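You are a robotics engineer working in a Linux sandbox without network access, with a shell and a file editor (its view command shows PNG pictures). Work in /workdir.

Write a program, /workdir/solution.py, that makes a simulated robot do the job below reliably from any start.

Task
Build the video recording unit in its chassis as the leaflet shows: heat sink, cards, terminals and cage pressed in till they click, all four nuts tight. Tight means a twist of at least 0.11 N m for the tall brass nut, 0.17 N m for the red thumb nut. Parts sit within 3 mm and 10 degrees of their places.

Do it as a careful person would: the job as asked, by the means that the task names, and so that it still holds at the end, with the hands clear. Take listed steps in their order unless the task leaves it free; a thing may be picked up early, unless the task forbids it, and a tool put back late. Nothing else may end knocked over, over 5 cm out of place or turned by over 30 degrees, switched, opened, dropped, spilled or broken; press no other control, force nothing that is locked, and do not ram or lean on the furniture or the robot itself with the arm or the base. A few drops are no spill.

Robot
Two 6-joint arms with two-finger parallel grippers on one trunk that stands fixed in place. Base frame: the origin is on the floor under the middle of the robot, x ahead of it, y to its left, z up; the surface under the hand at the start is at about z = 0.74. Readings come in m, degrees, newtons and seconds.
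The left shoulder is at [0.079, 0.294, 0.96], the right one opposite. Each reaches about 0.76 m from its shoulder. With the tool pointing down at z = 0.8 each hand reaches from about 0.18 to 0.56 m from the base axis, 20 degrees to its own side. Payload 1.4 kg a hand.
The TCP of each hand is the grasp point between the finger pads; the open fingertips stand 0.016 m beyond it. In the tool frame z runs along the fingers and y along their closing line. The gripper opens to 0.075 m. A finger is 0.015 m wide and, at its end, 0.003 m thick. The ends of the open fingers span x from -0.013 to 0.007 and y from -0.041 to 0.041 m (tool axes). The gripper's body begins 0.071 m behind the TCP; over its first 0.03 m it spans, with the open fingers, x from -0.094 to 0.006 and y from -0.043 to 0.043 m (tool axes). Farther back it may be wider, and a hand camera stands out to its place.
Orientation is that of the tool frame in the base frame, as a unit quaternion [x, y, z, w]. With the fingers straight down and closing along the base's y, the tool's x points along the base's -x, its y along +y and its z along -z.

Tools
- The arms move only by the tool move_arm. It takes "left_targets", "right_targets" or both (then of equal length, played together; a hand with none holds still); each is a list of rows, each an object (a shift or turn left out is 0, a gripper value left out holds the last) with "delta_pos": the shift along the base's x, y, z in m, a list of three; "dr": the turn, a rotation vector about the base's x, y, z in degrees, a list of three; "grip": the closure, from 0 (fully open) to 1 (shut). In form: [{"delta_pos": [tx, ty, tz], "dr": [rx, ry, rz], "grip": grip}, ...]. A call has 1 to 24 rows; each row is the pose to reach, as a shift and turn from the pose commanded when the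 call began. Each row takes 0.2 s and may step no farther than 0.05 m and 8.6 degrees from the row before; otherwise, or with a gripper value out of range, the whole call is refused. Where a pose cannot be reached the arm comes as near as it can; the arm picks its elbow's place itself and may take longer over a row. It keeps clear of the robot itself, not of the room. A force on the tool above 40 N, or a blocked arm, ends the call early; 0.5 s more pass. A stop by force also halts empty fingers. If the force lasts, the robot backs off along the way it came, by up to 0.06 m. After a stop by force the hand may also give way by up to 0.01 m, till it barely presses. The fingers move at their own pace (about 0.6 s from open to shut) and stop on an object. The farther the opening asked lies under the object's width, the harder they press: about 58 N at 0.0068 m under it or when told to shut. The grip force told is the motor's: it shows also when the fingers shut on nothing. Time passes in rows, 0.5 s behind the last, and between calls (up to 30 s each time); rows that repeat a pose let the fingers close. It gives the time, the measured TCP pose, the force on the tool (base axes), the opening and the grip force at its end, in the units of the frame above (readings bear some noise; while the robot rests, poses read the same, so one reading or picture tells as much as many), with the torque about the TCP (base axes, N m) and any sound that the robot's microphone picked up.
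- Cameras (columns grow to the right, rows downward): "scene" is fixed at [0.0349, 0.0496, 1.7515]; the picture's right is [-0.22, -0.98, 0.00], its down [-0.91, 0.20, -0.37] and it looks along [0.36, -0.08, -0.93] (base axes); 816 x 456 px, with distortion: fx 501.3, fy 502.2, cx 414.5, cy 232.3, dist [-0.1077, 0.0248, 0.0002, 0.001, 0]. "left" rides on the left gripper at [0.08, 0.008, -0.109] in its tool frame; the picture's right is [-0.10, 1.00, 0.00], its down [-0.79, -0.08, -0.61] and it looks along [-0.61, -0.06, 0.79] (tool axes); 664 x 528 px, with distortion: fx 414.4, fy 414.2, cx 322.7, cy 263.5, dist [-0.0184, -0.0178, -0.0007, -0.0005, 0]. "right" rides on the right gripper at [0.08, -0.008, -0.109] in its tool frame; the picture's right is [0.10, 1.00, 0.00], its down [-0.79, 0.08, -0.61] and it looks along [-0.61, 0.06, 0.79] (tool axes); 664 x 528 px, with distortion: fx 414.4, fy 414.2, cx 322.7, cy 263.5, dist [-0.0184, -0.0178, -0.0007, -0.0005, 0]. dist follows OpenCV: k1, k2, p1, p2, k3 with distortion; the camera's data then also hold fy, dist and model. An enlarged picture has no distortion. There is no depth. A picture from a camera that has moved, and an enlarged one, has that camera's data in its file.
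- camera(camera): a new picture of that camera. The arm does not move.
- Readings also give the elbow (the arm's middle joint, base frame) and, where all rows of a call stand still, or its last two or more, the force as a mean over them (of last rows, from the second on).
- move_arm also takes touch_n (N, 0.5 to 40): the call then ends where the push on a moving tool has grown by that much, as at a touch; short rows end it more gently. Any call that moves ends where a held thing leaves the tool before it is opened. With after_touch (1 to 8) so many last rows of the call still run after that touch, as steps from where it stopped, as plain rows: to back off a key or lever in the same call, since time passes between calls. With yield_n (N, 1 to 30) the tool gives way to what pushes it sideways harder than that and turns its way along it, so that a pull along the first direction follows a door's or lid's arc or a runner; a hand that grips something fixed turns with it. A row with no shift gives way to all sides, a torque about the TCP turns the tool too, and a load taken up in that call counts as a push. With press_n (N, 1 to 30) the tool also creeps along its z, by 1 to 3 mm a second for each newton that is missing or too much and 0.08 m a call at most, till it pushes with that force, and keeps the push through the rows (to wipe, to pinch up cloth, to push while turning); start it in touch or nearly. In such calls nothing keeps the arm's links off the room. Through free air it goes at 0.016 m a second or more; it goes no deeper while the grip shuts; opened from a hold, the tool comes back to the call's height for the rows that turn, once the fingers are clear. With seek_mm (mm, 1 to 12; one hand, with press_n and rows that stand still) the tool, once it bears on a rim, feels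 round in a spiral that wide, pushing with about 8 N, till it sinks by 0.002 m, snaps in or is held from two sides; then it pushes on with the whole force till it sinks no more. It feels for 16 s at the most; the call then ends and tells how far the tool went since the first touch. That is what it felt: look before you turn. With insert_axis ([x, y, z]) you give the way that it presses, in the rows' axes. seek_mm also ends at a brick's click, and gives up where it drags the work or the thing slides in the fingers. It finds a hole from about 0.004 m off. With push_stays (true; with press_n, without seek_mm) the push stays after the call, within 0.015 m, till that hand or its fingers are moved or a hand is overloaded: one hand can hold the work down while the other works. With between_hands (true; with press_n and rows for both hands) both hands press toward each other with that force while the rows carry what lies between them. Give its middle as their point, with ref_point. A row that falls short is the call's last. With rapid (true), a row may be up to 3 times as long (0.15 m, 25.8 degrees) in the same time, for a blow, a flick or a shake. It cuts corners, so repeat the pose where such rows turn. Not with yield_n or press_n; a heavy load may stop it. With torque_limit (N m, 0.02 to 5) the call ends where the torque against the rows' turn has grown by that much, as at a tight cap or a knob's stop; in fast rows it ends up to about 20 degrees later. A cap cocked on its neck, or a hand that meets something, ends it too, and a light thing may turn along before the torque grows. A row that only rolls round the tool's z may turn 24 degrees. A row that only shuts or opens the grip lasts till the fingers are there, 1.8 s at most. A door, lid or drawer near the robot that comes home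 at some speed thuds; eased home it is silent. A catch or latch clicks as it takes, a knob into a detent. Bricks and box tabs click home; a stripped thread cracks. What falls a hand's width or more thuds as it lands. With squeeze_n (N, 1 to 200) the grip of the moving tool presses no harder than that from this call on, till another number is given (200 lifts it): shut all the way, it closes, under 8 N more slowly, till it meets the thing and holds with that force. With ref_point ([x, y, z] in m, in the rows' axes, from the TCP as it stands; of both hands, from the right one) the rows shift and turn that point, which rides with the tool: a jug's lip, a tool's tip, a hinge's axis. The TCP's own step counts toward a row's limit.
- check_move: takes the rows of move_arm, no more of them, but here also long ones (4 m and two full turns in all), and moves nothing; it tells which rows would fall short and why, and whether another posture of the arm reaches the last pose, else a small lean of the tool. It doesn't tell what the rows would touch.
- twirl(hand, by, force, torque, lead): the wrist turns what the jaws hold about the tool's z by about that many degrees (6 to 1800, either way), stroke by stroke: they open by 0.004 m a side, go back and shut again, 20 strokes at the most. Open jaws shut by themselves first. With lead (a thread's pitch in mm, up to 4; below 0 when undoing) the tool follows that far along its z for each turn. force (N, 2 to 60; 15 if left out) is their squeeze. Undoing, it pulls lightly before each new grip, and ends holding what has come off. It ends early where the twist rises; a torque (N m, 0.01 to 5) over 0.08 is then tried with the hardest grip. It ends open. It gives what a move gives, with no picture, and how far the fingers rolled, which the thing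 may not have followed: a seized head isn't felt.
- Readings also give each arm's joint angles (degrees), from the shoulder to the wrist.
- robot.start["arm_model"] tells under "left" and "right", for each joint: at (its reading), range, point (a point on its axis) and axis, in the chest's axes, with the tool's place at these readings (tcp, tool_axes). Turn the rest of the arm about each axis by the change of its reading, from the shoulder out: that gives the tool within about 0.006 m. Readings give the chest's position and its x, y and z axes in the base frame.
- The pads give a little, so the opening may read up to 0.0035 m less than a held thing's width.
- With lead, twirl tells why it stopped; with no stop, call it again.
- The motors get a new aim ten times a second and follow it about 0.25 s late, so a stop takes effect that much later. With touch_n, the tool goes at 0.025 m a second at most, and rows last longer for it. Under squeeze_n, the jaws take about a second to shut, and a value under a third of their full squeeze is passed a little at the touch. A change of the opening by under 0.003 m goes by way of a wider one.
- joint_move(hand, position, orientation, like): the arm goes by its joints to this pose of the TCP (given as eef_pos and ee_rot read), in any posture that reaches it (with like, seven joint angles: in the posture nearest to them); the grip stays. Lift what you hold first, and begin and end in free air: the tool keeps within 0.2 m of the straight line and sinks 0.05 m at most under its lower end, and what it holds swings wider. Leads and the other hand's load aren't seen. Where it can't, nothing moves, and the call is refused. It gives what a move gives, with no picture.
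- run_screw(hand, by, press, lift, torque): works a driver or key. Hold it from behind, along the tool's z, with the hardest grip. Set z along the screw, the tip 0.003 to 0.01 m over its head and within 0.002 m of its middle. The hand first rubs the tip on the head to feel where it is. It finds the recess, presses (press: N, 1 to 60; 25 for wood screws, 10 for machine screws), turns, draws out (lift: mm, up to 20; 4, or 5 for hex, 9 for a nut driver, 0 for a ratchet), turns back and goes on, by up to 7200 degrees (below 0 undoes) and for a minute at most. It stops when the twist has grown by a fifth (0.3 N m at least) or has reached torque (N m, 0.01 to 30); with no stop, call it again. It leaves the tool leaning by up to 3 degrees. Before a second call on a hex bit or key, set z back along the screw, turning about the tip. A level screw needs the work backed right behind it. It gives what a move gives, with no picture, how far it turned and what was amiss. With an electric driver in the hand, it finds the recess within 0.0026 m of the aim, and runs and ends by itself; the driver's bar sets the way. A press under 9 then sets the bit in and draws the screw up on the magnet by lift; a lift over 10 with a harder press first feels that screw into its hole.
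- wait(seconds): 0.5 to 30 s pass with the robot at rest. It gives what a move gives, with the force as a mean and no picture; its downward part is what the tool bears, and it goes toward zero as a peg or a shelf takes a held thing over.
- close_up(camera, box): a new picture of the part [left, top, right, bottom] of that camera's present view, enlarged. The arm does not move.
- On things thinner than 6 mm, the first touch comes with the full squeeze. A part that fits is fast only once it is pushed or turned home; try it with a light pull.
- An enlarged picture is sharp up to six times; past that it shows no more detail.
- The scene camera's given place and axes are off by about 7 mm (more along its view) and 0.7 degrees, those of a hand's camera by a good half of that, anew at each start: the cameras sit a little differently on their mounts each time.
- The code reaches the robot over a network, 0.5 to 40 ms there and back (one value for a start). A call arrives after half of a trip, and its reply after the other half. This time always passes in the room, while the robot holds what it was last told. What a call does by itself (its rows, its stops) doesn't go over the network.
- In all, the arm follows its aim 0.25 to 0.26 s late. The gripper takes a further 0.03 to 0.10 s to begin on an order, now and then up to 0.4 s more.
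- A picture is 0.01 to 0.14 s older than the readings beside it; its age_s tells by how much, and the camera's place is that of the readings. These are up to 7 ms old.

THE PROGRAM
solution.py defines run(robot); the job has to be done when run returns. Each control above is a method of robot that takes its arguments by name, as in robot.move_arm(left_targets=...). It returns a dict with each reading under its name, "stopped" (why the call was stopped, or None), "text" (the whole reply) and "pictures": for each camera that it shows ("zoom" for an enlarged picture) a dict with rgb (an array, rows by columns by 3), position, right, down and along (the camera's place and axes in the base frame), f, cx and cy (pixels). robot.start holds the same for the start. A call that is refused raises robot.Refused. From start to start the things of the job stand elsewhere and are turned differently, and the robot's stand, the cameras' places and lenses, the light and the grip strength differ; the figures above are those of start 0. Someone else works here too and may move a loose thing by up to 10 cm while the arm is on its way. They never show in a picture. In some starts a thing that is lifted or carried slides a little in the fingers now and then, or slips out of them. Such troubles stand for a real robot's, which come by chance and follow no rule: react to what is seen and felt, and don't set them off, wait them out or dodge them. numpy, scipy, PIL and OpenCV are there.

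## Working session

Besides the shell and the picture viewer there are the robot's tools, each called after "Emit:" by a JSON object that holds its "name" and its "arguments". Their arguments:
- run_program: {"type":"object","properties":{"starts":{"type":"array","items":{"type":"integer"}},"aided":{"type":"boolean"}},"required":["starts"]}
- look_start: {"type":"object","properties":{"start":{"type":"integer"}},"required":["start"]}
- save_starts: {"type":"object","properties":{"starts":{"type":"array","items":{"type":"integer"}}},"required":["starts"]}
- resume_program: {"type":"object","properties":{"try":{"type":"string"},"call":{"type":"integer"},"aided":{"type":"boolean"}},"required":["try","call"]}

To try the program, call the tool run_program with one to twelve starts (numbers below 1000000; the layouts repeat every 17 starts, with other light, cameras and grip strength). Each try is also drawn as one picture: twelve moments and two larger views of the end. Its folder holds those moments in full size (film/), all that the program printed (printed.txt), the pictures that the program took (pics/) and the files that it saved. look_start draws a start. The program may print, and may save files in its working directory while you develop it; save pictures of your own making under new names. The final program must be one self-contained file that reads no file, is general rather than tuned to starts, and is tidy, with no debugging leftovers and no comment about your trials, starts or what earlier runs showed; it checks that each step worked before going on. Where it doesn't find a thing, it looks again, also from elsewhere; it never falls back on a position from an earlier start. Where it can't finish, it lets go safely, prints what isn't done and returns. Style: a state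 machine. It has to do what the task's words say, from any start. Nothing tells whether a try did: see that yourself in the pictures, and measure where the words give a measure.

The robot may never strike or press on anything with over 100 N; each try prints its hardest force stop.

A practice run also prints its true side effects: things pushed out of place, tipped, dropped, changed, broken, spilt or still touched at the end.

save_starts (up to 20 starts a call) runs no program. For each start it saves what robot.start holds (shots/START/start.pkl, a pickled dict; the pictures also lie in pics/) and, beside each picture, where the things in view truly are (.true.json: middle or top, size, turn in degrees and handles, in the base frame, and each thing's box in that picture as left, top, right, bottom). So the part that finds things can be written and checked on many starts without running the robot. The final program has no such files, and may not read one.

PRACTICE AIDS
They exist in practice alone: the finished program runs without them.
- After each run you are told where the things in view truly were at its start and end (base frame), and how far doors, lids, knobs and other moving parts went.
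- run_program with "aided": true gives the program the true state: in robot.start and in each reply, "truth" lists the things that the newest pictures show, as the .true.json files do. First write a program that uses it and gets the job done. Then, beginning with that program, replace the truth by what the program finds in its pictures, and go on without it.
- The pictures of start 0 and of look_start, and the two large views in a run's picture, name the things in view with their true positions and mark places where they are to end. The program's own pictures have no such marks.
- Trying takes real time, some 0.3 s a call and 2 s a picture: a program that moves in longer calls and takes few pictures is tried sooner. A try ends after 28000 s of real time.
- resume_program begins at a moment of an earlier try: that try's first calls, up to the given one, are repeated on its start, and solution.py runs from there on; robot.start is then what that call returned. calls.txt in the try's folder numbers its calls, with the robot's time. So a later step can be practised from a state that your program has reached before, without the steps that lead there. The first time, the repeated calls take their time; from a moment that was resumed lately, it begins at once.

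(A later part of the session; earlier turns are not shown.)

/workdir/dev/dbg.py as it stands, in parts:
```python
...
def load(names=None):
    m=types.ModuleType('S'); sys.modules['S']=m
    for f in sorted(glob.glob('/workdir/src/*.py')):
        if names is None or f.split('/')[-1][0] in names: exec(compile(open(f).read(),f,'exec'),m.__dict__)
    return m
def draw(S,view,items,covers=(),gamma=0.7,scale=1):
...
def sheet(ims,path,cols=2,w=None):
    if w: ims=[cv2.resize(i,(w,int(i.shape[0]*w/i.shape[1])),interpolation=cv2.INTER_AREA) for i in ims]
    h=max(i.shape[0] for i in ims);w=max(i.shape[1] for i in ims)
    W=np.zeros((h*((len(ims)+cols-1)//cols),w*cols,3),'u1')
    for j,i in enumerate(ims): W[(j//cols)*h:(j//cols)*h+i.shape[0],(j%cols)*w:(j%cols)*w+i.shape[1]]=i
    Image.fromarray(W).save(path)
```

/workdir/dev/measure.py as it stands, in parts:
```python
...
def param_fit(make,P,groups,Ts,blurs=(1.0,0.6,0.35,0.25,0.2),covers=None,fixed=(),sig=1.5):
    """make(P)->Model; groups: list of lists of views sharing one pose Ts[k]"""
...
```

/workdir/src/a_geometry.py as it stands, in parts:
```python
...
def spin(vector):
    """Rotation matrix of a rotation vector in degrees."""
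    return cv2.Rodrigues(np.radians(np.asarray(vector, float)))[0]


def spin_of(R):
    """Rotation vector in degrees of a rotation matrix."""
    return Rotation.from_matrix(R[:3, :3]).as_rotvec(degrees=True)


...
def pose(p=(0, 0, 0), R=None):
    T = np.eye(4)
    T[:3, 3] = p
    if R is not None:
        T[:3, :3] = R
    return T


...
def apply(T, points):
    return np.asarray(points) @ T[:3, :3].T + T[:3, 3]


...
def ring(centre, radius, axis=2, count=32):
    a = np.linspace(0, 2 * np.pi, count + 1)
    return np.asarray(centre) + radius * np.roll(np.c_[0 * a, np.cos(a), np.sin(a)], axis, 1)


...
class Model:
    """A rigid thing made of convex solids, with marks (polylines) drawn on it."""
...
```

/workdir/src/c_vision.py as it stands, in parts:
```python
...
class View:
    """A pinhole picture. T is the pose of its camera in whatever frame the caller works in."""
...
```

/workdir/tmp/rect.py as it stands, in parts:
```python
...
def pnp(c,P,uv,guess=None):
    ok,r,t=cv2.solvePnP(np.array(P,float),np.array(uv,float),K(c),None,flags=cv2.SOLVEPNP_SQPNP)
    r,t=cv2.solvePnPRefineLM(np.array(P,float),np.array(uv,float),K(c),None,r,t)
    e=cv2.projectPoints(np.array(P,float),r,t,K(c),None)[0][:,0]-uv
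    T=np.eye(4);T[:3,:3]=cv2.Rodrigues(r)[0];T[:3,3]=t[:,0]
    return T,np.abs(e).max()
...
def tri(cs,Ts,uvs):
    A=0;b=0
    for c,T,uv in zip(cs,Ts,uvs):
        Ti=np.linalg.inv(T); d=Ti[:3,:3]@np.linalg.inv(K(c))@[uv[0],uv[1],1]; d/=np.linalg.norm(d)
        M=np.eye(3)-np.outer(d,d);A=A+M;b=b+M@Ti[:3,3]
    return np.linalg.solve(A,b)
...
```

View /workdir/tmp/a.png

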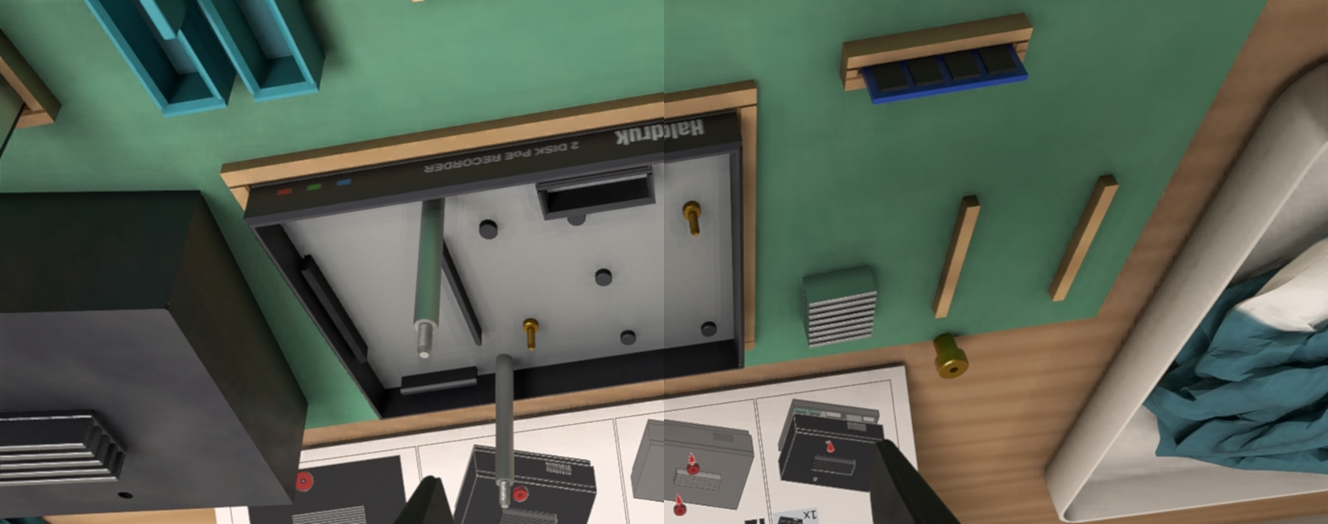

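View /workdir/tmp/b.png

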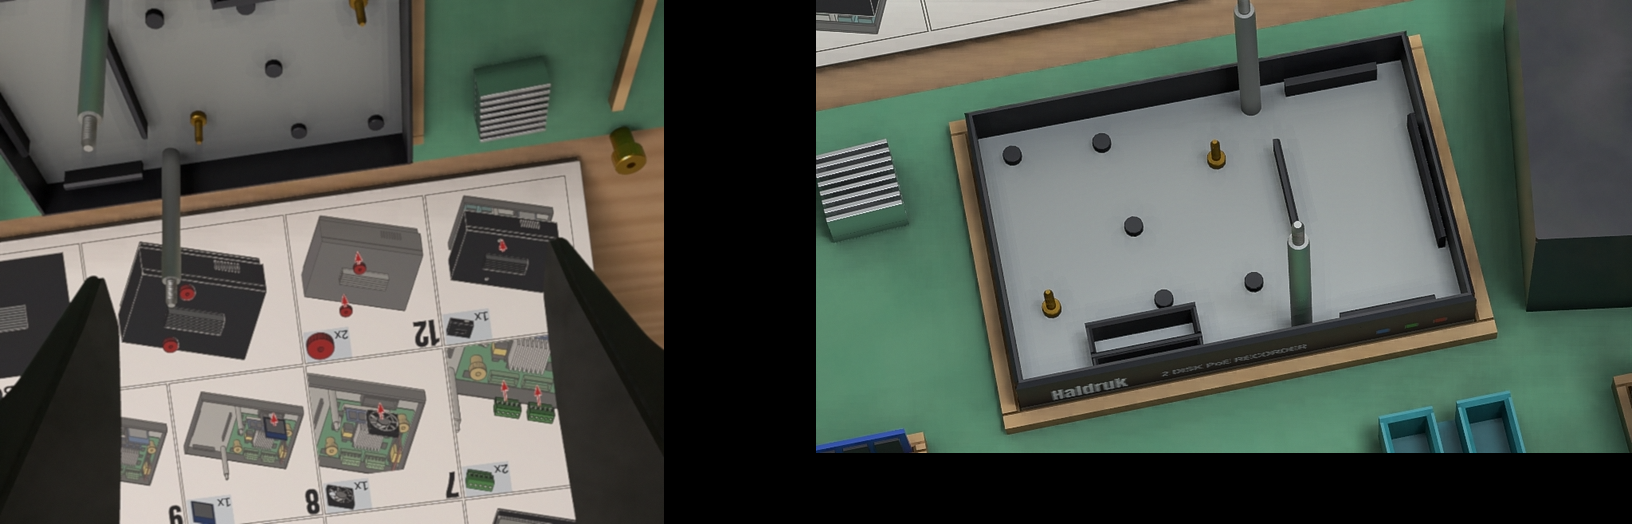

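```bash
cd /workdir; cat tmp/rect.py; python -c "
import sys; sys.path.insert(0,'dev')
from dbg import *
B=pickle.load(open('runs/004_start3/log.pkl','rb'))
g=lambda a:np.clip((a/255)**.55*270,0,255).astype('u1')
sheet([g(l['zoom']['rgb']) for l in B if l['name']=='lid'],'tmp/a.png',2)
"
```

```text
import pickle,sys,numpy as np,cv2
from scipy.spatial.transform import Rotation as Rot
def K(c): return np.array([[c['f'],0,c['cx']],[0,c.get('fy',c['f']),c['cy']],[0,0,1]])
def pnp(c,P,uv,guess=None):
    ok,r,t=cv2.solvePnP(np.array(P,float),np.array(uv,float),K(c),None,flags=cv2.SOLVEPNP_SQPNP)
    r,t=cv2.solvePnPRefineLM(np.array(P,float),np.array(uv,float),K(c),None,r,t)
    e=cv2.projectPoints(np.array(P,float),r,t,K(c),None)[0][:,0]-uv
    T=np.eye(4);T[:3,:3]=cv2.Rodrigues(r)[0];T[:3,3]=t[:,0]
    return T,np.abs(e).max()
def flip(c,uv,off=(0,0),sc=1):
    h,w=c['rgb'].shape[:2]; uv=(np.array(uv,float)-off)/sc
    return np.array([w-1,h-1])-uv
def back(c,T,uv,z,ax=2):
    Ti=np.linalg.inv(T); uv=np.atleast_2d(uv)
    d=np.c_[uv,np.ones(len(uv))]@np.linalg.inv(K(c)).T@Ti[:3,:3].T
    return Ti[:3,3]+d*((z-Ti[ax,3])/d[:,ax])[:,None]
def tri(cs,Ts,uvs):
    A=0;b=0
    for c,T,uv in zip(cs,Ts,uvs):
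        Ti=np.linalg.inv(T); d=Ti[:3,:3]@np.linalg.inv(K(c))@[uv[0],uv[1],1]; d/=np.linalg.norm(d)
        M=np.eye(3)-np.outer(d,d);A=A+M;b=b+M@Ti[:3,3]
    return np.linalg.solve(A,b)
if __name__=='__main__':
    np.set_printoptions(precision=1,suppress=True,linewidth=160)
    L=[l['zoom'] for l in pickle.load(open('runs/004_start0/log.pkl','rb')) if l['name']=='board']
    P=[[47,54,1.6],[47,-54,1.6],[-47,-54,1.6],[-47,54,1.6]]
    off=[(0,0),(664,0),(0,528),(664,528)]
    uv=[[(158,95),(490,91),(516,412),(136,422)],[(1114,111),(1231,384),(864,475),(852,162)],[(91,958),(213,662),(479,686),(467,1013)],[(836,663),(1144,651),(1194,888),(773,908)]]
    Ts=[]
    for c,u,o in zip(L,uv,off):
        T,e=pnp(c,P,flip(c,u,o));Ts.append(T);print(e)
    pickle.dump(Ts,open('tmp/boardT.pkl','wb'))
    def t(n,pts):
        ks=list(pts); print(n,tri([L[k] for k in ks],[Ts[k] for k in ks],[flip(L[k],pts[k],off[k]) for k in ks]))
    t('holeBR',{0:(452,175),1:(1115,361),2:(277,697),3:(1113,706)})
    t('holeFL',{0:(188,371),1:(891,183),2:(417,948),3:(834,861)})
    t('mem FL',{0:(247,404),1:(865,211),2:(454,868),3:(895,857)})
    t('mem BR',{0:(463,365),1:(909,386),2:(439,697),3:(1130,830)})
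    t('pow BL',{0:(175,131),1:(1083,117),2:(146,911),3:(852,670)})
    t('pow FR',{0:(196,291),1:(948,158),2:(339,910),3:(853,785)})
    t('coin BL',{0:(446,250),2:(345,693),3:(1109,742)})
    t('coin FR',{0:(483,341),2:(424,683),3:(1147,810)})
    t('t1 BL',{0:(210,106),2:(134,883),3:(885,659)})
    t('t1 FR',{0:(298,139),2:(203,798),3:(964,678)})
    t('t2 BL',{0:(313,105),2:(172,783),3:(978,655)})
    t('t2 FR',{0:(400,137),2:(234,715),3:(1060,672)})
    t('hs BL',{0:(250,195),2:(245,858),3:(918,717)})
    t('hs FR',{0:(377,321),2:(396,761),3:(1038,808)})
    t('tr BL',{0:(388,217),2:(306,724),3:(1047,710)})
    t('tr FR',{0:(431,279),2:(366,698),3:(1088,756)})
    t('cpu BL',{0:(274,218),2:(277,845),3:(937,740)})
    t('cpu FR',{0:(353,300),2:(371,781),3:(1013,797)})
    for ch in [((171,105),(192,123)),((438,102),(472,127)),((270,163),(305,181)),((331,161),(359,180)),((385,180),(408,198)),((218,177),(240,208)),((216,237),(239,256)),((213,289),(237,318)),((295,338),(360,351)),((474,360),(500,397))]:
        print(back(L[0],Ts[0],flip(L[0],ch),2.4)[:,:2].T.ravel())
    L=[l['zoom'] for l in pickle.load(open('runs/004_start3/log.pkl','rb')) if l['name']=='chassis']
    print([c['rgb'].shape for c in L])
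    C=dict(BL=[65,95,20],BR=[65,-95,20],FR=[-65,-95,20],FL=[-65,95,20])
    pts=dict(BL={0:(155,324),1:(984,228),3:(821,845)},BR={0:(415,170),1:(1243,378),2:(173,758),3:(1077,724)},FR={0:(565,315),2:(353,712),3:(1227,819)},FL={1:(817,333),2:(521,934),3:(916,1040)},
      s1top={0:(336,274),1:(1058,326),2:(264,846),3:(1001,802)},s2top={0:(260,443),1:(895,311),2:(423,933),3:(919,939)},s1={0:(337,287),1:(1057,344),2:(266,862),3:(1002,818)},s2={0:(264,450),1:(899,328),2:(421,950),3:(922,958)},
      p1top={0:(331,155),1:(1111,214),3:(994,676)},p2top={0:(470,307),1:(940,345),2:(385,683),3:(1120,758)},p1sh={0:(332,168),1:(1110,232),3:(996,692)},p2sh={0:(466,317),1:(945,366),2:(384,702),3:(1119,780)},
      a={0:(198,339),1:(985,263),2:(278,1026),3:(862,865)},b={0:(257,305),1:(1022,290),2:(257,946),3:(923,837)},c={0:(301,355),1:(980,331),2:(332,903),3:(964,875)},d={0:(403,361),1:(983,419),2:(358,821),3:(1067,876)},e={0:(346,404),2:(388,869)},
      r1b={0:(372,259),1:(1094,362),2:(252,822),3:(1035,794)},r1f={0:(433,335),1:(1013,442),2:(344,792),3:(1098,850)},r2l={0:(357,223),1:(1135,343),2:(229,758),3:(1022,765)},r2r={0:(406,195),1:(1205,381),2:(311,738),3:(1066,744)},
      r3b={0:(442,212),3:(1107,755)},r3f={0:(509,277),3:(1170,802)},r4l={0:(478,362),1:(985,498),2:(373,775)},r4r={0:(531,320),2:(351,735)},
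      fanBL={0:(298,459),1:(885,343),2:(432,897),3:(957,955)},fanBR={0:(376,401),1:(936,391),2:(393,836),3:(1039,902)},fanFL={0:(322,493),1:(854,364),2:(474,889)},
      nFL={1:(806,355),2:(537,962)},nBL={0:(149,335),3:(813,864)},nFR={0:(577,325),3:(1245,841)},nBR={1:(1261,400),2:(164,775)})
    from scipy.optimize import least_squares
    F=[l for l in pickle.load(open('runs/004_start3/log.pkl','rb')) if l['name']=='chassis']
    Ts=[]
    for l in F:
        c=l['zoom'];R=np.array([c['right'],c['down'],c['along']]);T=np.eye(4);T[:3,:3]=R;T[:3,3]=-R@(c['position']-[.46,.09,.75])*1000;Ts.append(T)
    names=list(pts)
    X0=np.array([tri([L[k] for k in pts[n]],[Ts[k] for k in pts[n]],[flip(L[k],pts[n][k],off[k]) for k in pts[n]]) for n in names])
    def unp(x):
        out=[]
        for k in range(4):
            T=np.eye(4);T[:3,:3]=Rot.from_rotvec(x[6*k:6*k+3]).as_matrix();T[:3,3]=x[6*k+3:6*k+6];out.append(Ts[k]@T)
        return out,x[24:].reshape(-1,3)
    def res(x):
        T,X=unp(x);r=[]
        for n,p in zip(names,X):
            for k,u in pts[n].items():
                q=K(L[k])@(T[k][:3,:3]@p+T[k][:3,3]);r+=list(q[:2]/q[2]-flip(L[k],u,off[k]))
            if n in C:r+=list((p-C[n])*[1,1,3])
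        return np.array(r)
    s=least_squares(res,np.r_[np.zeros(24),X0.ravel()],loss='soft_l1')
    T,X=unp(s.x);print(np.abs(s.fun).max(),np.degrees(s.x[:24].reshape(4,6)[:,:3]),s.x[:24].reshape(4,6)[:,3:])
    for n,p in zip(names,X):print(n,p,end='; ')
    pickle.dump(T,open('tmp/chassisT.pkl','wb'))
```

View /workdir/tmp/a.png

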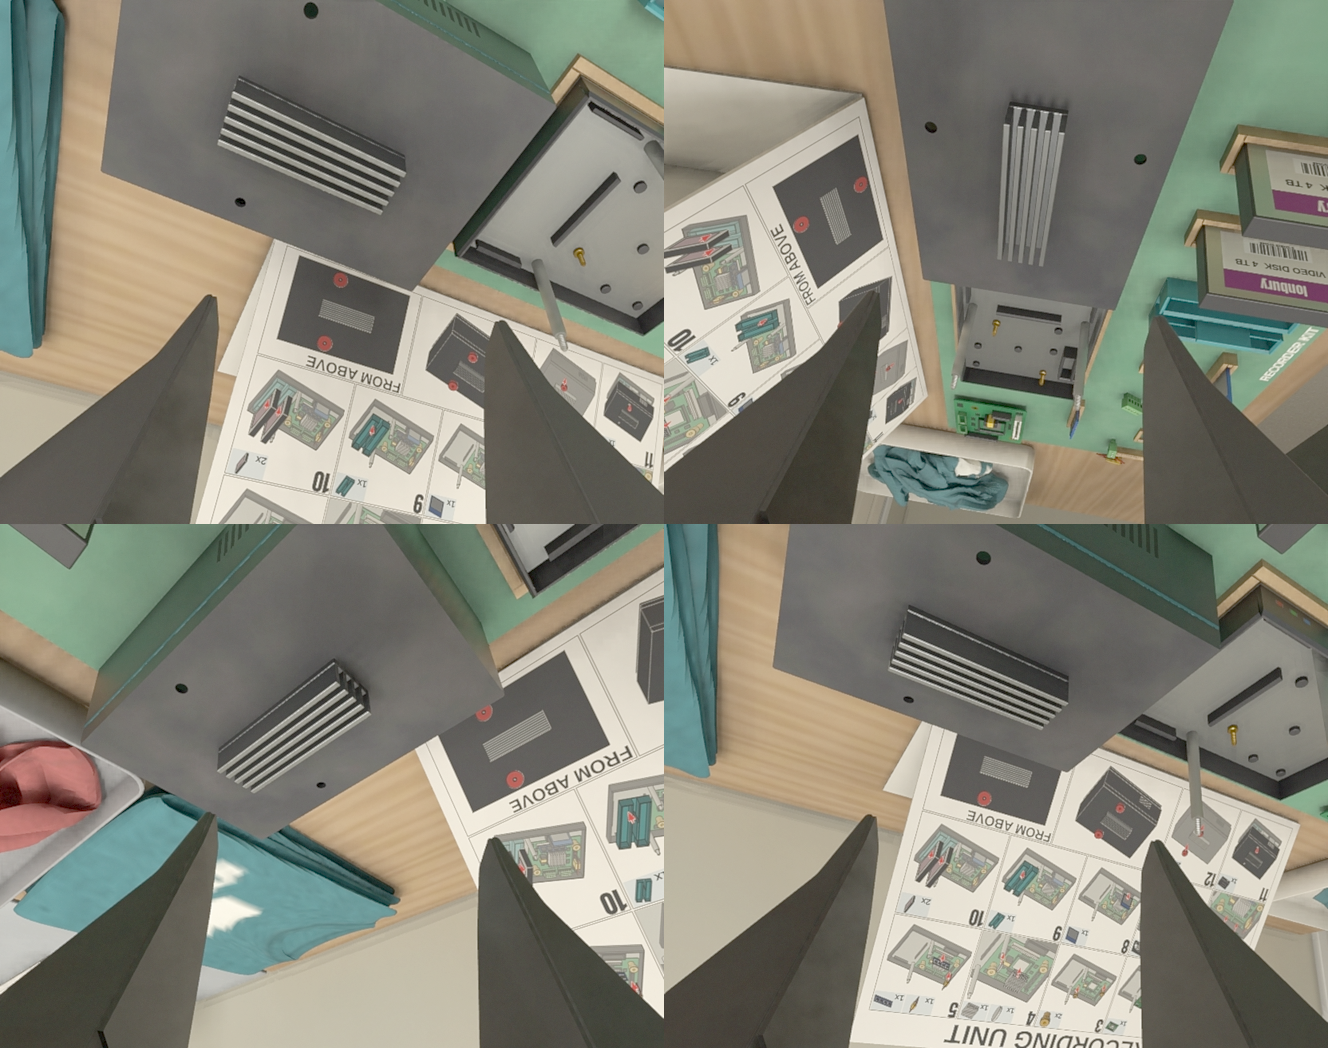

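```bash
cd /workdir; cat > tmp/m_lid.py <<'E'
import sys; sys.path.insert(0,'dev'); sys.path.insert(0,'tmp')
from measure import *
from rect import pnp,tri
B=pickle.load(open('runs/004_start3/log.pkl','rb'))
L=[l['zoom'] for l in B if l['name']=='lid']
off=[(0,0),(664,0),(0,524),(664,524)]
pts=dict(A={0:(102,172),2:(262,840),3:(773,667)},B={0:(413,296),1:(924,279),2:(504,692),3:(1068,775)},C={0:(555,99),1:(1131,308),3:(1219,646)},D={2:(82,737)},
hn={0:(311,10),1:(1141,159),2:(181,688),3:(983,558)},hf={0:(240,202),1:(931,127),2:(321,785),3:(908,699)},
r1={0:(235,90),1:(1068,133),2:(218,757),3:(902,627)},r2={0:(219,145),1:(1003,124),2:(250,793),3:(889,668)},r3={0:(407,172),1:(1043,266),2:(337,671),3:(1069,698)},r4={0:(383,213),1:(998,261),2:(371,711),3:(1046,730)},b1={0:(238,77),1:(1066,109),3:(909,606)})
X=dict(A=(68.5,-98.5,70),B=(68.5,98.5,70),C=(-68.5,98.5,70),D=(-68.5,-98.5,70),hn=(-53,-25,70),hf=(53,-25,70))
Ts=[]
for k,c in enumerate(L):
    n=[n for n in X if k in pts[n]]
    T,e=pnp(c,[X[i] for i in n],np.array([np.array(pts[i][k])-off[k] for i in n],float));Ts.append(T);print(e)
for n,p in pts.items():
    if len(p)>1: print(n,tri([L[k] for k in p],[Ts[k] for k in p],[np.array(p[k])-off[k] for k in p]))
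c=span
def lid(P):
    s=[box(c(0,P['W']),c(0,P['L']),(P['z0'],70),'k')]
    s+=[box(c((k-2)*P['p'],P['t']),c(P['ry'],P['rl']),(70,P['top']),'s') for k in range(5)]
    return Model(s,[ring((x*P['hx'],P['hy'],70),P['hr']) for x in (-1,1)],1.5)
P=dict(W=137,L=197,z0=0,ry=0,rl=70,p=5.5,t=2.5,top=83,hx=53,hy=-25,hr=3)
V=[View(l) for l in L]
sys.path.insert(0,'tmp')
from m_ch import F
C=[[(F,pose(1000*np.array(l['read']['right_eef_pos']),Rotation.from_quat(l['read']['right_ee_rot']).as_matrix()))] for l in B if l['name']=='lid']
P,Ts=param_fit(lid,P,[[v] for v in V],[v.T@T for v,T in zip(V,Ts)],blurs=(1.5,1,.7,.5,.35,.3),covers=C,fixed=['L'])
sheet([draw(S,V[k],[(lid(P),Ts[k])],C[k],gamma=.55) for k in (1,3)],'tmp/a.png')
g=lambda a:np.clip((a/255)**.55*270,0,255).astype('u1')
A=pickle.load(open('runs/004_start0/log.pkl','rb'))
sheet([g(l['zoom']['rgb']) for l in B if l['name']=='disk'][1::2]+[g(l['zoom']['rgb']) for l in A if l['name']=='red'][1::2],'tmp/b.png',4,w=400)
E
OMP_NUM_THREADS=1 python tmp/m_lid.py
```

```text
2.978048602314857
6.316973136038996
3.5920973500269326
2.2702768690119797
A [ 67.86 -98.95  70.12]
B [70.55 99.47 69.3 ]
C [-70.78  96.28  71.17]
hn [-52.26 -24.84  71.36]
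hf [ 52.53 -25.28  70.05]
r1 [-13.74 -44.25  84.22]
r2 [ 12.94 -45.54  89.07]
r3 [-11.7   46.88  84.37]
r4 [14.46 46.46 87.7 ]
b1 [-12.77 -45.27  71.28]
W=136.69, z0=4.41?, ry=4.19, rl=73.05?, p=5.32, t=-0.02, top=84.54, hx=52.84, hy=-24.64, hr=3.01
```

View /workdir/tmp/b.png

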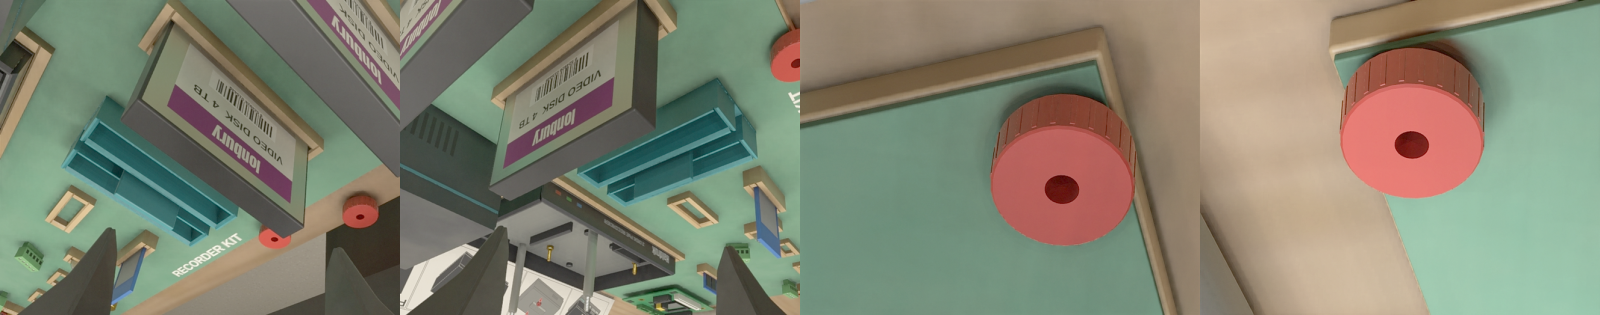

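```bash
cd /workdir
cat > src/d_kinematics.py <<'E'

# -------------------------------------------------------------------------------------------------- kinematics

SIDES = {"left": 1, "right": -1}
SHOULDER, SHOULDER_OUT, UPPER, FORE, WRIST = np.array([60.0, 300.0, 960.0]), 20.0, 264.0, 252.24, 74.0
FLANGE = np.array([-44.0, 0.0, -166.3])
JOINT_LOW = np.array([-115.0, -80.0, 16.0, -69.0, -82.0, -112.0])
JOINT_HIGH = np.array([115.0, 110.0, 155.0, 97.0, 82.0, 112.0])
DOWN = np.diag([-1.0, 1.0, -1.0])


def chain(side, q):
    """The tool's pose and each joint's point and axis (base frame) for joint angles: waist, shoulder, elbow,
    wrist pitch, wrist yaw and roll."""
    q = np.radians(q)
    out, across = np.array([np.cos(q[0]), np.sin(q[0]), 0]), np.array([-np.sin(q[0]), np.cos(q[0]), 0])
    lean = np.cumsum(q[1:4])[:, None]
    links = np.sin(lean) * out + np.cos(lean) * Z
    base = SHOULDER * (1, SIDES[side], 1)
    points = np.cumsum([base, SHOULDER_OUT * out, *(links * [[UPPER], [FORE], [WRIST]]), 0 * Z], axis=0)
    hinge = np.cos(lean[2]) * out - np.sin(lean[2]) * Z
    z, sideways = np.cos(q[4]) * links[2] + np.sin(q[4]) * across, np.cos(q[4]) * across - np.sin(q[4]) * links[2]
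    R = np.array([np.cos(q[5]) * hinge + np.sin(q[5]) * sideways, np.cos(q[5]) * sideways - np.sin(q[5]) * hinge, z]).T
    return pose(points[4] - R @ FLANGE, R), points, np.array([Z, across, across, across, -hinge, z])


def joints(side, T):
    """Joint angles for tool poses (base frame; one or a stack). Out of reach, the elbow's angle is 0."""
    x, z = T[..., :3, 0], T[..., :3, 2]
    w = T[..., :3, 3] + T[..., :3, :3] @ FLANGE - SHOULDER * (1, SIDES[side], 1)
    waist = np.arctan2(w[..., 1], w[..., 0])
    c, s = np.cos(waist), np.sin(waist)
    yaw = np.arcsin(np.clip(c * z[..., 1] - s * z[..., 0], -1, 1))
    lean = np.arctan2(c * z[..., 0] + s * z[..., 1], z[..., 2]) % (2 * np.pi)
    u = np.hypot(w[..., 0], w[..., 1]) - SHOULDER_OUT - WRIST * np.sin(lean)
    v = w[..., 2] - WRIST * np.cos(lean)
    elbow = np.arccos(np.clip((u * u + v * v - UPPER ** 2 - FORE ** 2) / (2 * UPPER * FORE), -1, 1))
    shoulder = np.arctan2(u, v) - np.arctan2(FORE * np.sin(elbow), UPPER + FORE * np.cos(elbow))
    x_out, x_across = c * x[..., 0] + s * x[..., 1], c * x[..., 1] - s * x[..., 0]
    roll = np.arctan2(np.cos(yaw) * x_across - np.sin(yaw) * (np.sin(lean) * x_out + np.cos(lean) * x[..., 2]),
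                      np.cos(lean) * x_out - np.sin(lean) * x[..., 2])
    return np.degrees(np.stack([waist, shoulder, elbow, lean - shoulder - elbow, yaw, roll], -1))


def leeway(q):
    """Degrees by which the joint nearest to its limit stays inside it."""
    return np.minimum(q - JOINT_LOW, JOINT_HIGH - q).min(-1)


def jacobian(side, q, point=None):
    """Shift (mm) of the TCP or another point of the tool, and turn (degrees), for a degree of each joint."""
    T, points, axes = chain(side, q)
    return np.vstack([np.radians(np.cross(axes, (T[:3, 3] if point is None else point) - points)).T, axes.T])
E
cat > dev/k1.py <<'E'
from dbg import *
S=load('acd')
globals().update({k:v for k,v in S.__dict__.items() if not k.startswith('_')})
def reading(r,side): return pose(1000*np.array(r[side+'_eef_pos']),Rotation.from_quat(r[side+'_ee_rot']).as_matrix())
CAM={s:np.array([80,8*g,-109.]) for s,g in SIDES.items()}
def look(side,target,dist,yaw,tilt,ang=30,roll=0):
    R=spin(yaw*Z)@spin(-tilt*Y)@DOWN
    v=np.array([-np.sin(np.radians(ang)),0,np.cos(np.radians(ang))])
    R=R@spin(roll*v)
    return pose(np.array(target)-R@(CAM[side]+dist*v),R)
class Arm:
    def __init__(s,robot,side,log):
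        s.r=robot;s.side=side;s.aim=reading(robot.start,side);s.log=log;s.last=robot.start
    def rows(s,Ts,grip=None,**kw):
        for i in range(0,len(Ts),24):
            rows=[{'delta_pos':list((T[:3,3]-s.aim[:3,3])/1000),'dr':list(spin_of(T[:3,:3]@s.aim[:3,:3].T))} for T in Ts[i:i+24]]
            if grip is not None:
                for x in rows: x['grip']=grip
            r=s.r.move_arm(**{s.side+'_targets':rows},**kw)
            s.aim=Ts[i:i+24][-1];s.last=r
            s.log.append(dict(kind='move',side=s.side,aim=s.aim,path=Ts[i:i+24],read={k:v for k,v in r.items() if k!='pictures'}))
            if r['stopped']: print('STOP',r['stopped'])
        return r
    def go(s,T,**kw):
        a,b=joints(s.side,s.aim),joints(s.side,T)
        for n in range(1,200):
            P=[chain(s.side,a+(b-a)*i/n)[0] for i in range(n+1)]
            if all(g[0]<48 and g[1]<8.3 for g in map(gap,P,P[1:])): break
        return s.rows(P[1:],**kw)
    def pic(s,name,box=None):
        p=s.r.camera(camera=s.side)['pictures'][s.side] if box is None else s.r.close_up(camera=s.side,box=box)['pictures']['zoom']
        s.log.append(dict(kind='pic',name=name,side=s.side,pic=p,aim=s.aim,read={k:v for k,v in s.last.items() if k!='pictures'}))
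        return p
E
cat > solution.py <<'E'
import sys; sys.path.insert(0,'/workdir/dev')
from k1 import *
def run(robot):
    log=[]
    tr={t['name']:t for t in robot.start['truth']}
    K=np.array(tr['dust filter']['centre'])*1000+(195,-15,0);K[2]=750
    print(K)
    A={s:Arm(robot,s,log) for s in SIDES}
    park={s:pose((230,g*400,1000),spin(g*15*Z)@DOWN) for s,g in SIDES.items()}
    rng=np.random.default_rng(1)
    A['right'].go(park['right'])
    for s,g in SIDES.items():
        a=A[s]
        for name,T in (('s1',pose((300,g*200,1000),spin(30*Y)@DOWN)),('s2',pose((420,g*200,1020),spin(10*Y)@DOWN)),('s3',pose((330,g*30,1000),spin(25*Y)@DOWN))):
            print(s,name,joints(s,T))
            a.go(T);a.pic(name)
        n=0
        while n<22:
            T=look(s,K+rng.uniform(-1,1,3)*(50,60,0)-(20,0,0),rng.uniform(230,380),rng.uniform(-100,100)-g*15,rng.uniform(-20,50),rng.uniform(35,55),rng.uniform(-25,25))
            q=joints(s,T)
            if leeway(q)<3 or T[2,3]<885 or apply(T,(100,0,-115))[2]<890 or apply(T,(-94,0,-50))[2]<890 or max(T[0,3],apply(T,(-94,0,-50))[0])>K[0]+20 or g*T[1,3]<-100: continue
            a0=joints(s,a.aim)
            P=[chain(s,a0+(q-a0)*i/10)[0] for i in range(11)]
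            if min(min(p[2,3],apply(p,(100,0,-115))[2],apply(p,(-94,0,-50))[2]) for p in P)<875 or max(max(p[0,3],apply(p,(-94,0,-50))[0]) for p in P)>K[0]+40: continue
            a.go(T);a.pic('cal');n+=1
            if n%4==0:
                for sg in (1,-1):
                    a.go(chain(s,q+sg*np.array([3,-2,3,3,4,5.]))[0]);a.go(T);a.pic('back')
            if n==11:
                for j in range(6):
                    for d in (.15,.3,.5,.8,1.2,2,1.2,.8,.5,0,-.5,0):
                        a.go(chain(s,q+d*np.eye(6)[j]*(1 if j<3 else 3))[0])
        a.go(park[s])
    pickle.dump(log,open('log.pkl','wb'))
E
python - <<'E'
import sys; sys.path.insert(0,'/workdir/dev')
from k1 import *
for n in range(17):
    s=pickle.load(open(f'/workdir/shots/{n}/start.pkl','rb'))
    T=reading(s,'left');q=joints('left',T)
    if n<2: print(q,s['left_joint angles'],gap(chain('left',q)[0],T))
    print(s['chest position'],T[:3,3],reading(s,'right')[:3,3])
q=np.array([10,20,80,30,25,40.]);T=chain('right',q)[0];print(joints('right',T))
J=jacobian('right',q)
for j in range(6):
    T2=chain('right',q+.01*np.eye(6)[j])[0];print(np.r_[T2[:3,3]-T[:3,3],spin_of(T2@inv(T))]*100-J[:,j])
E
```

```text
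[-18.69  17.21  73.22  89.46  -0.33 -18.69] [18.7, 17.2, 0.0, 87.0, 75.7, 89.7, 18.7] (1.1368683772161603e-13, 2.8244094140537936e-14)
[0.0, 0.0001, 0.96] [348.  186.7 970. ] [ 303.  -139.1  999.9]
[-18.63  16.82  73.64  89.39   0.29 -18.52] [18.6, 16.9, 0.0, 87.4, 75.7, 90.2, 18.5] (1.9065862296939058e-13, 1.9513932820524554e-14)
[-0.0001, 0.0002, 0.9599] [347.2 189.3 970.2] [265.8 -63.6 969.9]
[0.0, -0.0001, 0.9599] [316.7 114.3 969.8] [ 300.5 -145.7  970. ]
[-0.0, -0.0, 0.9601] [ 303.7  254.1 1011.2] [271.3   8.2 970.1]
[0.0001, 0.0001, 0.96] [264.4  65.3 971.2] [ 284.6 -174.2 1021.8]
[-0.0, -0.0001, 0.96] [265.7  63.8 971.2] [ 296.1 -155.6 1002.7]
[0.0001, -0.0001, 0.9599] [365.  211.4 970.2] [321.1 -93.4 969.7]
[-0.0, -0.0, 0.9599] [231.4 494.7 969.6] [ 285.8 -427.7  997.2]
[0.0001, 0.0001, 0.96] [ 272.3  450.5 1024.9] [ 297.4 -149.2 1015.3]
[0.0001, -0.0, 0.9601] [316.  112.4 969.8] [ 295.4 -151.8  970.4]
[-0.0001, -0.0002, 0.9599] [ 331.6  262.4 1010.9] [ 268.1  -52.8 1001.8]
[-0.0, 0.0, 0.9598] [314.3 238.2 969.6] [ 295.4 -409.1  966.5]
[0.0001, -0.0001, 0.9601] [349.1 188.2 969.6] [263.1 -69.4 969.8]
[-0.0002, -0.0, 0.9599] [308.2 248.2 969.6] [268.1 -47.8 970. ]
[-0.0002, -0.0001, 0.96] [313.  119.6 970.2] [ 299.6 -146.5 1008.5]
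[-0.0, -0.0, 0.96] [294.6 407.  969. ] [ 309.1 -245.3  970.3]
[-0.0001, -0.0001, 0.9599] [313.4 118.2 969.8] [ 293.  -159.9 1017.6]
[10. 20. 80. 30. 25. 40.]
[-0. -0.  0.  0.  0.  0.]
[-0. -0. -0. -0. -0. -0.]
[-0. -0.  0. -0. -0. -0.]
[-0. -0.  0. -0. -0. -0.]
[-0. -0.  0.  0. -0. -0.]
[ 0. -0.  0.  0. -0.  0.]
```

Emit:
{"name": "run_program", "arguments": {"starts": [0,3,8,12], "aided": true}}

```text
start 0: the program ran to its end; ended at 263 s after 307 calls; force stops 0; side effects: none; picture: runs/007_start0/film.png
truly, at the start (base frame, m): main board middle [0.379, 0.344, 0.747], turned -88.0 degrees; coin cell middle [0.389, 0.065, 0.76], turned -90.0 degrees; cooling fan middle [0.278, -0.129, 0.745], turned 84.0 degrees; dust filter middle [0.365, 0.005, 0.778], turned -90.0 degrees; video disk middle [0.4, -0.17, 0.785], turned -90.0 degrees; video disk middle [0.4, -0.235, 0.785], turned -90.0 degrees; recorder lid middle [0.548, -0.239, 0.791], turned 81.0 degrees; tall brass nut middle [0.654, 0.196, 0.761], turned 33.0 degrees; tall brass nut middle [0.369, -0.037, 0.761], turned -177.0 degrees; heat sink middle [0.606, 0.131, 0.759], turned -176.0 degrees; memory card middle [0.485, 0.155, 0.764], turned -90.0 degrees; power card middle [0.284, 0.157, 0.756], turned 30.0 degrees; alarm terminal middle [0.355, 0.181, 0.759], turned 29.0 degrees; alarm terminal middle [0.272, -0.076, 0.749], turned -96.0 degrees; disk cage middle [0.4, -0.085, 0.77], turned -90.0 degrees; red thumb nut middle [0.314, -0.327, 0.757], turned 113.0 degrees
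truly, at the end (base frame, m): main board middle [0.379, 0.344, 0.747], turned -88.0 degrees; coin cell middle [0.389, 0.065, 0.76], turned -90.0 degrees; cooling fan middle [0.278, -0.129, 0.745], turned 84.0 degrees; dust filter middle [0.365, 0.005, 0.778], turned -90.0 degrees; video disk middle [0.4, -0.17, 0.785], turned -90.0 degrees; video disk middle [0.4, -0.235, 0.785], turned -90.0 degrees; recorder lid middle [0.548, -0.239, 0.791], turned 81.0 degrees; tall brass nut middle [0.654, 0.196, 0.761], turned 33.0 degrees; tall brass nut middle [0.369, -0.037, 0.761], turned -177.0 degrees; heat sink middle [0.606, 0.131, 0.759], turned -176.0 degrees; memory card middle [0.485, 0.155, 0.764], turned -90.0 degrees; power card middle [0.284, 0.157, 0.756], turned 30.0 degrees; alarm terminal middle [0.355, 0.181, 0.759], turned 29.0 degrees; alarm terminal middle [0.272, -0.076, 0.749], turned -96.0 degrees; disk cage middle [0.4, -0.085, 0.77], turned -90.0 degrees; red thumb nut middle [0.314, -0.327, 0.757], turned 113.0 degrees
[560. -10. 750.]
left s1 [-15.47  31.67  57.88 119.54  -7.67 -13.48]
left s2 [-13.03  56.47   0.   133.28  -2.24 -12.84]
left s3 [-35.38  62.95   0.   137.86 -14.17 -32.77]
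right s1 [ 15.47  31.67  57.88 119.54   7.67  13.48]
right s2 [ 13.03  56.47   0.   133.28   2.24  12.84]
right s3 [ 35.38  62.95   0.   137.86  14.17  32.77]

start 3: the program ran to its end; ended at 245 s after 307 calls; force stops 0; side effects: none; picture: runs/007_start3/film.png
truly, at the start (base frame, m): main board middle [0.492, 0.317, 0.765], turned -90.0 degrees; coin cell middle [0.289, 0.165, 0.76], turned -90.0 degrees; cooling fan middle [0.246, 0.309, 0.77], turned -88.0 degrees; dust filter middle [0.265, 0.105, 0.778], turned -90.0 degrees; video disk middle [0.3, -0.07, 0.785], turned -90.0 degrees; video disk middle [0.3, -0.135, 0.785], turned -90.0 degrees; recorder lid middle [0.468, -0.138, 0.791], turned -90.0 degrees; tall brass nut middle [0.24, 0.199, 0.761], turned -166.0 degrees; tall brass nut middle [0.244, 0.419, 0.751], turned -77.0 degrees; heat sink middle [0.238, 0.253, 0.759], turned 35.0 degrees; memory card middle [0.385, 0.255, 0.764], turned -90.0 degrees; power card middle [0.31, 0.394, 0.75], turned -112.0 degrees; alarm terminal middle [0.321, 0.331, 0.759], turned 95.0 degrees; alarm terminal middle [0.329, 0.195, 0.759], turned 149.0 degrees; disk cage middle [0.3, 0.015, 0.77], turned -90.0 degrees; red thumb nut middle [0.206, -0.008, 0.757], turned -171.0 degrees
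truly, at the end (base frame, m): main board middle [0.492, 0.317, 0.765], turned -90.0 degrees; coin cell middle [0.289, 0.165, 0.76], turned -90.0 degrees; cooling fan middle [0.246, 0.309, 0.77], turned -88.0 degrees; dust filter middle [0.265, 0.105, 0.778], turned -90.0 degrees; video disk middle [0.3, -0.07, 0.785], turned -90.0 degrees; video disk middle [0.3, -0.135, 0.785], turned -90.0 degrees; recorder lid middle [0.468, -0.138, 0.791], turned -90.0 degrees; tall brass nut middle [0.24, 0.199, 0.761], turned -166.0 degrees; tall brass nut middle [0.244, 0.419, 0.751], turned -77.0 degrees; heat sink middle [0.238, 0.253, 0.759], turned 35.0 degrees; memory card middle [0.385, 0.255, 0.764], turned -90.0 degrees; power card middle [0.31, 0.394, 0.75], turned -112.0 degrees; alarm terminal middle [0.321, 0.331, 0.759], turned 95.0 degrees; alarm terminal middle [0.329, 0.195, 0.759], turned 149.0 degrees; disk cage middle [0.3, 0.015, 0.77], turned -90.0 degrees; red thumb nut middle [0.206, -0.008, 0.757], turned -171.0 degrees
[460.  90. 750.]
left s1 [-15.47  31.67  57.88 119.54  -7.67 -13.48]
left s2 [-13.03  56.47   0.   133.28  -2.24 -12.84]
left s3 [-35.38  62.95   0.   137.86 -14.17 -32.77]
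right s1 [ 15.47  31.67  57.88 119.54   7.67  13.48]
right s2 [ 13.03  56.47   0.   133.28   2.24  12.84]
right s3 [ 35.38  62.95   0.   137.86  14.17  32.77]

start 8: the program ran to its end; ended at 252 s after 307 calls; force stops 0; side effects: none; picture: runs/007_start8/film.png
truly, at the start (base frame, m): main board middle [0.592, 0.167, 0.765], turned -90.0 degrees; coin cell middle [0.389, 0.015, 0.76], turned -90.0 degrees; cooling fan middle [0.397, 0.274, 0.76], turned 54.0 degrees; dust filter middle [0.365, -0.045, 0.778], turned -90.0 degrees; video disk middle [0.4, -0.22, 0.785], turned -90.0 degrees; video disk middle [0.4, -0.285, 0.785], turned -90.0 degrees; recorder lid middle [0.568, -0.288, 0.791], turned -90.0 degrees; tall brass nut middle [0.374, 0.092, 0.761], turned -154.0 degrees; tall brass nut middle [0.447, 0.132, 0.761], turned -70.0 degrees; heat sink middle [0.465, 0.275, 0.749], turned 62.0 degrees; memory card middle [0.485, 0.105, 0.764], turned -90.0 degrees; power card middle [0.312, 0.134, 0.755], turned -59.0 degrees; alarm terminal middle [0.52, 0.083, 0.759], turned 162.0 degrees; alarm terminal middle [0.369, 0.132, 0.759], turned 168.0 degrees; disk cage middle [0.312, -0.075, 0.77], turned 5.0 degrees; red thumb nut middle [0.391, -0.339, 0.757], turned 19.0 degrees
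truly, at the end (base frame, m): main board middle [0.592, 0.167, 0.765], turned -90.0 degrees; coin cell middle [0.389, 0.015, 0.76], turned -90.0 degrees; cooling fan middle [0.397, 0.274, 0.76], turned 54.0 degrees; dust filter middle [0.365, -0.045, 0.778], turned -90.0 degrees; video disk middle [0.4, -0.22, 0.785], turned -90.0 degrees; video disk middle [0.4, -0.285, 0.785], turned -90.0 degrees; recorder lid middle [0.568, -0.288, 0.791], turned -90.0 degrees; tall brass nut middle [0.374, 0.092, 0.761], turned -154.0 degrees; tall brass nut middle [0.447, 0.132, 0.761], turned -70.0 degrees; heat sink middle [0.465, 0.275, 0.749], turned 62.0 degrees; memory card middle [0.485, 0.105, 0.764], turned -90.0 degrees; power card middle [0.312, 0.134, 0.755], turned -59.0 degrees; alarm terminal middle [0.52, 0.083, 0.759], turned 162.0 degrees; alarm terminal middle [0.369, 0.132, 0.759], turned 168.0 degrees; disk cage middle [0.312, -0.075, 0.77], turned 5.0 degrees; red thumb nut middle [0.391, -0.339, 0.757], turned 19.0 degrees
[560. -60. 750.]
left s1 [-15.47  31.67  57.88 119.54  -7.67 -13.48]
left s2 [-13.03  56.47   0.   133.28  -2.24 -12.84]
left s3 [-35.38  62.95   0.   137.86 -14.17 -32.77]
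right s1 [ 15.47  31.67  57.88 119.54   7.67  13.48]
right s2 [ 13.03  56.47   0.   133.28   2.24  12.84]
right s3 [ 35.38  62.95   0.   137.86  14.17  32.77]

start 12: the program ran to its end; ended at 269 s after 307 calls; force stops 0; side effects: none; picture: runs/007_start12/film.png
truly, at the start (base frame, m): main board middle [0.534, 0.183, 0.765], turned -76.0 degrees; coin cell middle [0.34, 0.065, 0.76], turned -90.0 degrees; cooling fan middle [0.325, 0.309, 0.745], turned 31.0 degrees; dust filter middle [0.315, 0.005, 0.778], turned -90.0 degrees; video disk middle [0.35, -0.17, 0.785], turned -90.0 degrees; video disk middle [0.35, -0.235, 0.785], turned -90.0 degrees; recorder lid middle [0.518, -0.238, 0.791], turned -90.0 degrees; tall brass nut middle [0.258, 0.043, 0.761], turned 94.0 degrees; tall brass nut middle [0.391, 0.178, 0.761], turned -155.0 degrees; heat sink middle [0.414, 0.245, 0.759], turned -113.0 degrees; memory card middle [0.435, 0.155, 0.764], turned -90.0 degrees; power card middle [0.359, -0.014, 0.766], turned -23.0 degrees; alarm terminal middle [0.291, 0.321, 0.749], turned -90.0 degrees; alarm terminal middle [0.269, -0.094, 0.759], turned -160.0 degrees; disk cage middle [0.35, -0.085, 0.77], turned -90.0 degrees; red thumb nut middle [0.247, -0.176, 0.749], turned 45.0 degrees
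truly, at the end (base frame, m): main board middle [0.534, 0.183, 0.765], turned -76.0 degrees; coin cell middle [0.34, 0.065, 0.76], turned -90.0 degrees; cooling fan middle [0.325, 0.309, 0.745], turned 31.0 degrees; dust filter middle [0.315, 0.005, 0.778], turned -90.0 degrees; video disk middle [0.35, -0.17, 0.785], turned -90.0 degrees; video disk middle [0.35, -0.235, 0.785], turned -90.0 degrees; recorder lid middle [0.518, -0.238, 0.791], turned -90.0 degrees; tall brass nut middle [0.258, 0.043, 0.761], turned 94.0 degrees; tall brass nut middle [0.391, 0.178, 0.761], turned -155.0 degrees; heat sink middle [0.414, 0.245, 0.759], turned -113.0 degrees; memory card middle [0.435, 0.155, 0.764], turned -90.0 degrees; power card middle [0.359, -0.014, 0.766], turned -23.0 degrees; alarm terminal middle [0.291, 0.321, 0.749], turned -90.0 degrees; alarm terminal middle [0.269, -0.094, 0.759], turned -160.0 degrees; disk cage middle [0.35, -0.085, 0.77], turned -90.0 degrees; red thumb nut middle [0.247, -0.176, 0.749], turned 45.0 degrees
[510. -10. 750.]
left s1 [-15.47  31.67  57.88 119.54  -7.67 -13.48]
left s2 [-13.03  56.47   0.   133.28  -2.24 -12.84]
left s3 [-35.38  62.95   0.   137.86 -14.17 -32.77]
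right s1 [ 15.47  31.67  57.88 119.54   7.67  13.48]
right s2 [ 13.03  56.47   0.   133.28   2.24  12.84]
right s3 [ 35.38  62.95   0.   137.86  14.17  32.77]
```

```bash
cd /workdir; cat > tmp/t2.py <<'E'
import sys; sys.path.insert(0,'/workdir/dev')
from k1 import *
L=pickle.load(open('runs/007_start0/log.pkl','rb'))
P=[l for l in L if l['kind']=='pic']
for l in P[:8]+P[35:42]: print(l['name'],l['side'],l['aim'][:3,3],reading(l['read'],l['side'])[:3,3],spin_of(l['aim']@inv(reading(l['read'],l['side']))))
print([l['read']['text'] for l in L if l['kind']=='move'][1])
print([l['read']['text'] for l in L if l['kind']=='move'][2][:400])
sheet([P[i]['pic']['rgb'][::-1,::-1] for i in (0,35,2,1)],'tmp/a.png',2)
E
python tmp/t2.py
```

```text
s1 left [ 300.  200. 1000.] [325.6 194.1 976.7] [-0.1  18.18  0.5 ]
s2 left [ 414.31  201.32 1016.13] [438.3 191.7 992.3] [ 0.14 17.8   0.33]
s3 left [319.56  37.41 993.46] [380.5  75.4 975.1] [ 1.48 23.74  0.26]
cal left [484.36 149.9  907.31] [543.6 186.3 890.6] [20.82  6.55  6.37]
cal left [375.79 -22.54 905.52] [435.3  14.9 889. ] [-0.52 22.81 -1.93]
cal left [395.33 -55.71 923.55] [454.9 -19.2 907.6] [-14.68  17.5   -4.17]
cal left [421.84  87.88 929.13] [481.2 124.9 911.8] [13.76 18.71  0.77]
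back left [421.84  87.88 929.13] [481.7 126.3 912.5] [13.43 18.82  0.77]
s1 right [ 300. -200. 1000.] [ 264.3 -349.7 1003.9] [-0.69 21.76 10.35]
s2 right [ 414.31 -201.32 1016.13] [ 381.  -352.7 1022.3] [-4.36 21.35  9.76]
s3 right [319.56 -37.41 993.46] [ 286.4 -189.   995.3] [-2.05 21.48 10.51]
cal right [ 357.38 -112.2   891.23] [ 326.8 -260.8  895. ] [-17.12  15.92   6.01]
cal right [ 435.85 -118.91  891.96] [ 403.4 -269.   896. ] [-20.88  10.42   5.03]
cal right [ 436.8  -168.18  939.29] [ 404.2 -318.4  943.8] [-22.37   6.83   6.03]
cal right [528.31 -50.89 896.73] [ 496.8 -204.   901.1] [-17.18 -15.73   7.51]
t: 3.1
left_eef_pos: [0.3256, 0.1941, 0.9767]
left_ee_rot: [0.004, 0.995, 0.002, -0.103]
left_force: [-3.5, 1.2, -1.7]
left_moment: [0.0, -0.03, -0.03]
left_width: 0.0749
left_gripper_force: 0.1
left_joint angles: [17.4, 22.6, 0.0, 81.3, 87.5, 86.8, 16.6]
left_elbow: [0.1746, 0.2632, 1.2027]
left hand out of reach, approached as far as the arm can: row 2 (row 2: joint 4 at its end (1 is at the shoulder); short by 0.006 m and 3.0 degrees)
right_eef_pos: [0.2296, -0.3977, 1.0017]
right_ee_rot: [0.133, 0.991, -0.002, 0.002]
right_force: [0.5, 0.0, 0.3]
right_moment: [-0.01, 0.03, -0.02]
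right_width: 0.0752
right_gripper_force: 0.1
right_joint angles: [-27.2, -7.4, 0.0, 106.5, 80.6, 90.1, -11.9]
right_elbow: [0.0497, -0.291, 1.2228]
left joints allow a turn about the tool's z of: [140.0, -100.0]
chest position: [0.0, 0.0001, 0.96]
chest axes: [[1.0, 0.0, 0.0], [0.0, 1.0, 0.0], [0.0, 0.0, 1.0]]
t: 4.5
left_eef_pos: [0.4383, 0.1917, 0.9923]
left_ee_rot: [0.003, 0.998, -0.001, 0.068]
left_force: [2.3, -1.6, 0.8]
left_moment: [-0.03, 0.07, 0.02]
left_width: 0.0749
left_gripper_force: 0.2
left_joint angles: [15.1, 31.2, 0.0, 61.0, 80.3, 91.9, 14.7]
left_elbow: [0.2096, 0.2593, 1.185]
right_eef_pos: [0.2296, -0.3976, 1.0017]
right_ee_rot: [0.133, 0.991, -0.002, 0.002]
right_force: [1.8, -1.1,
```

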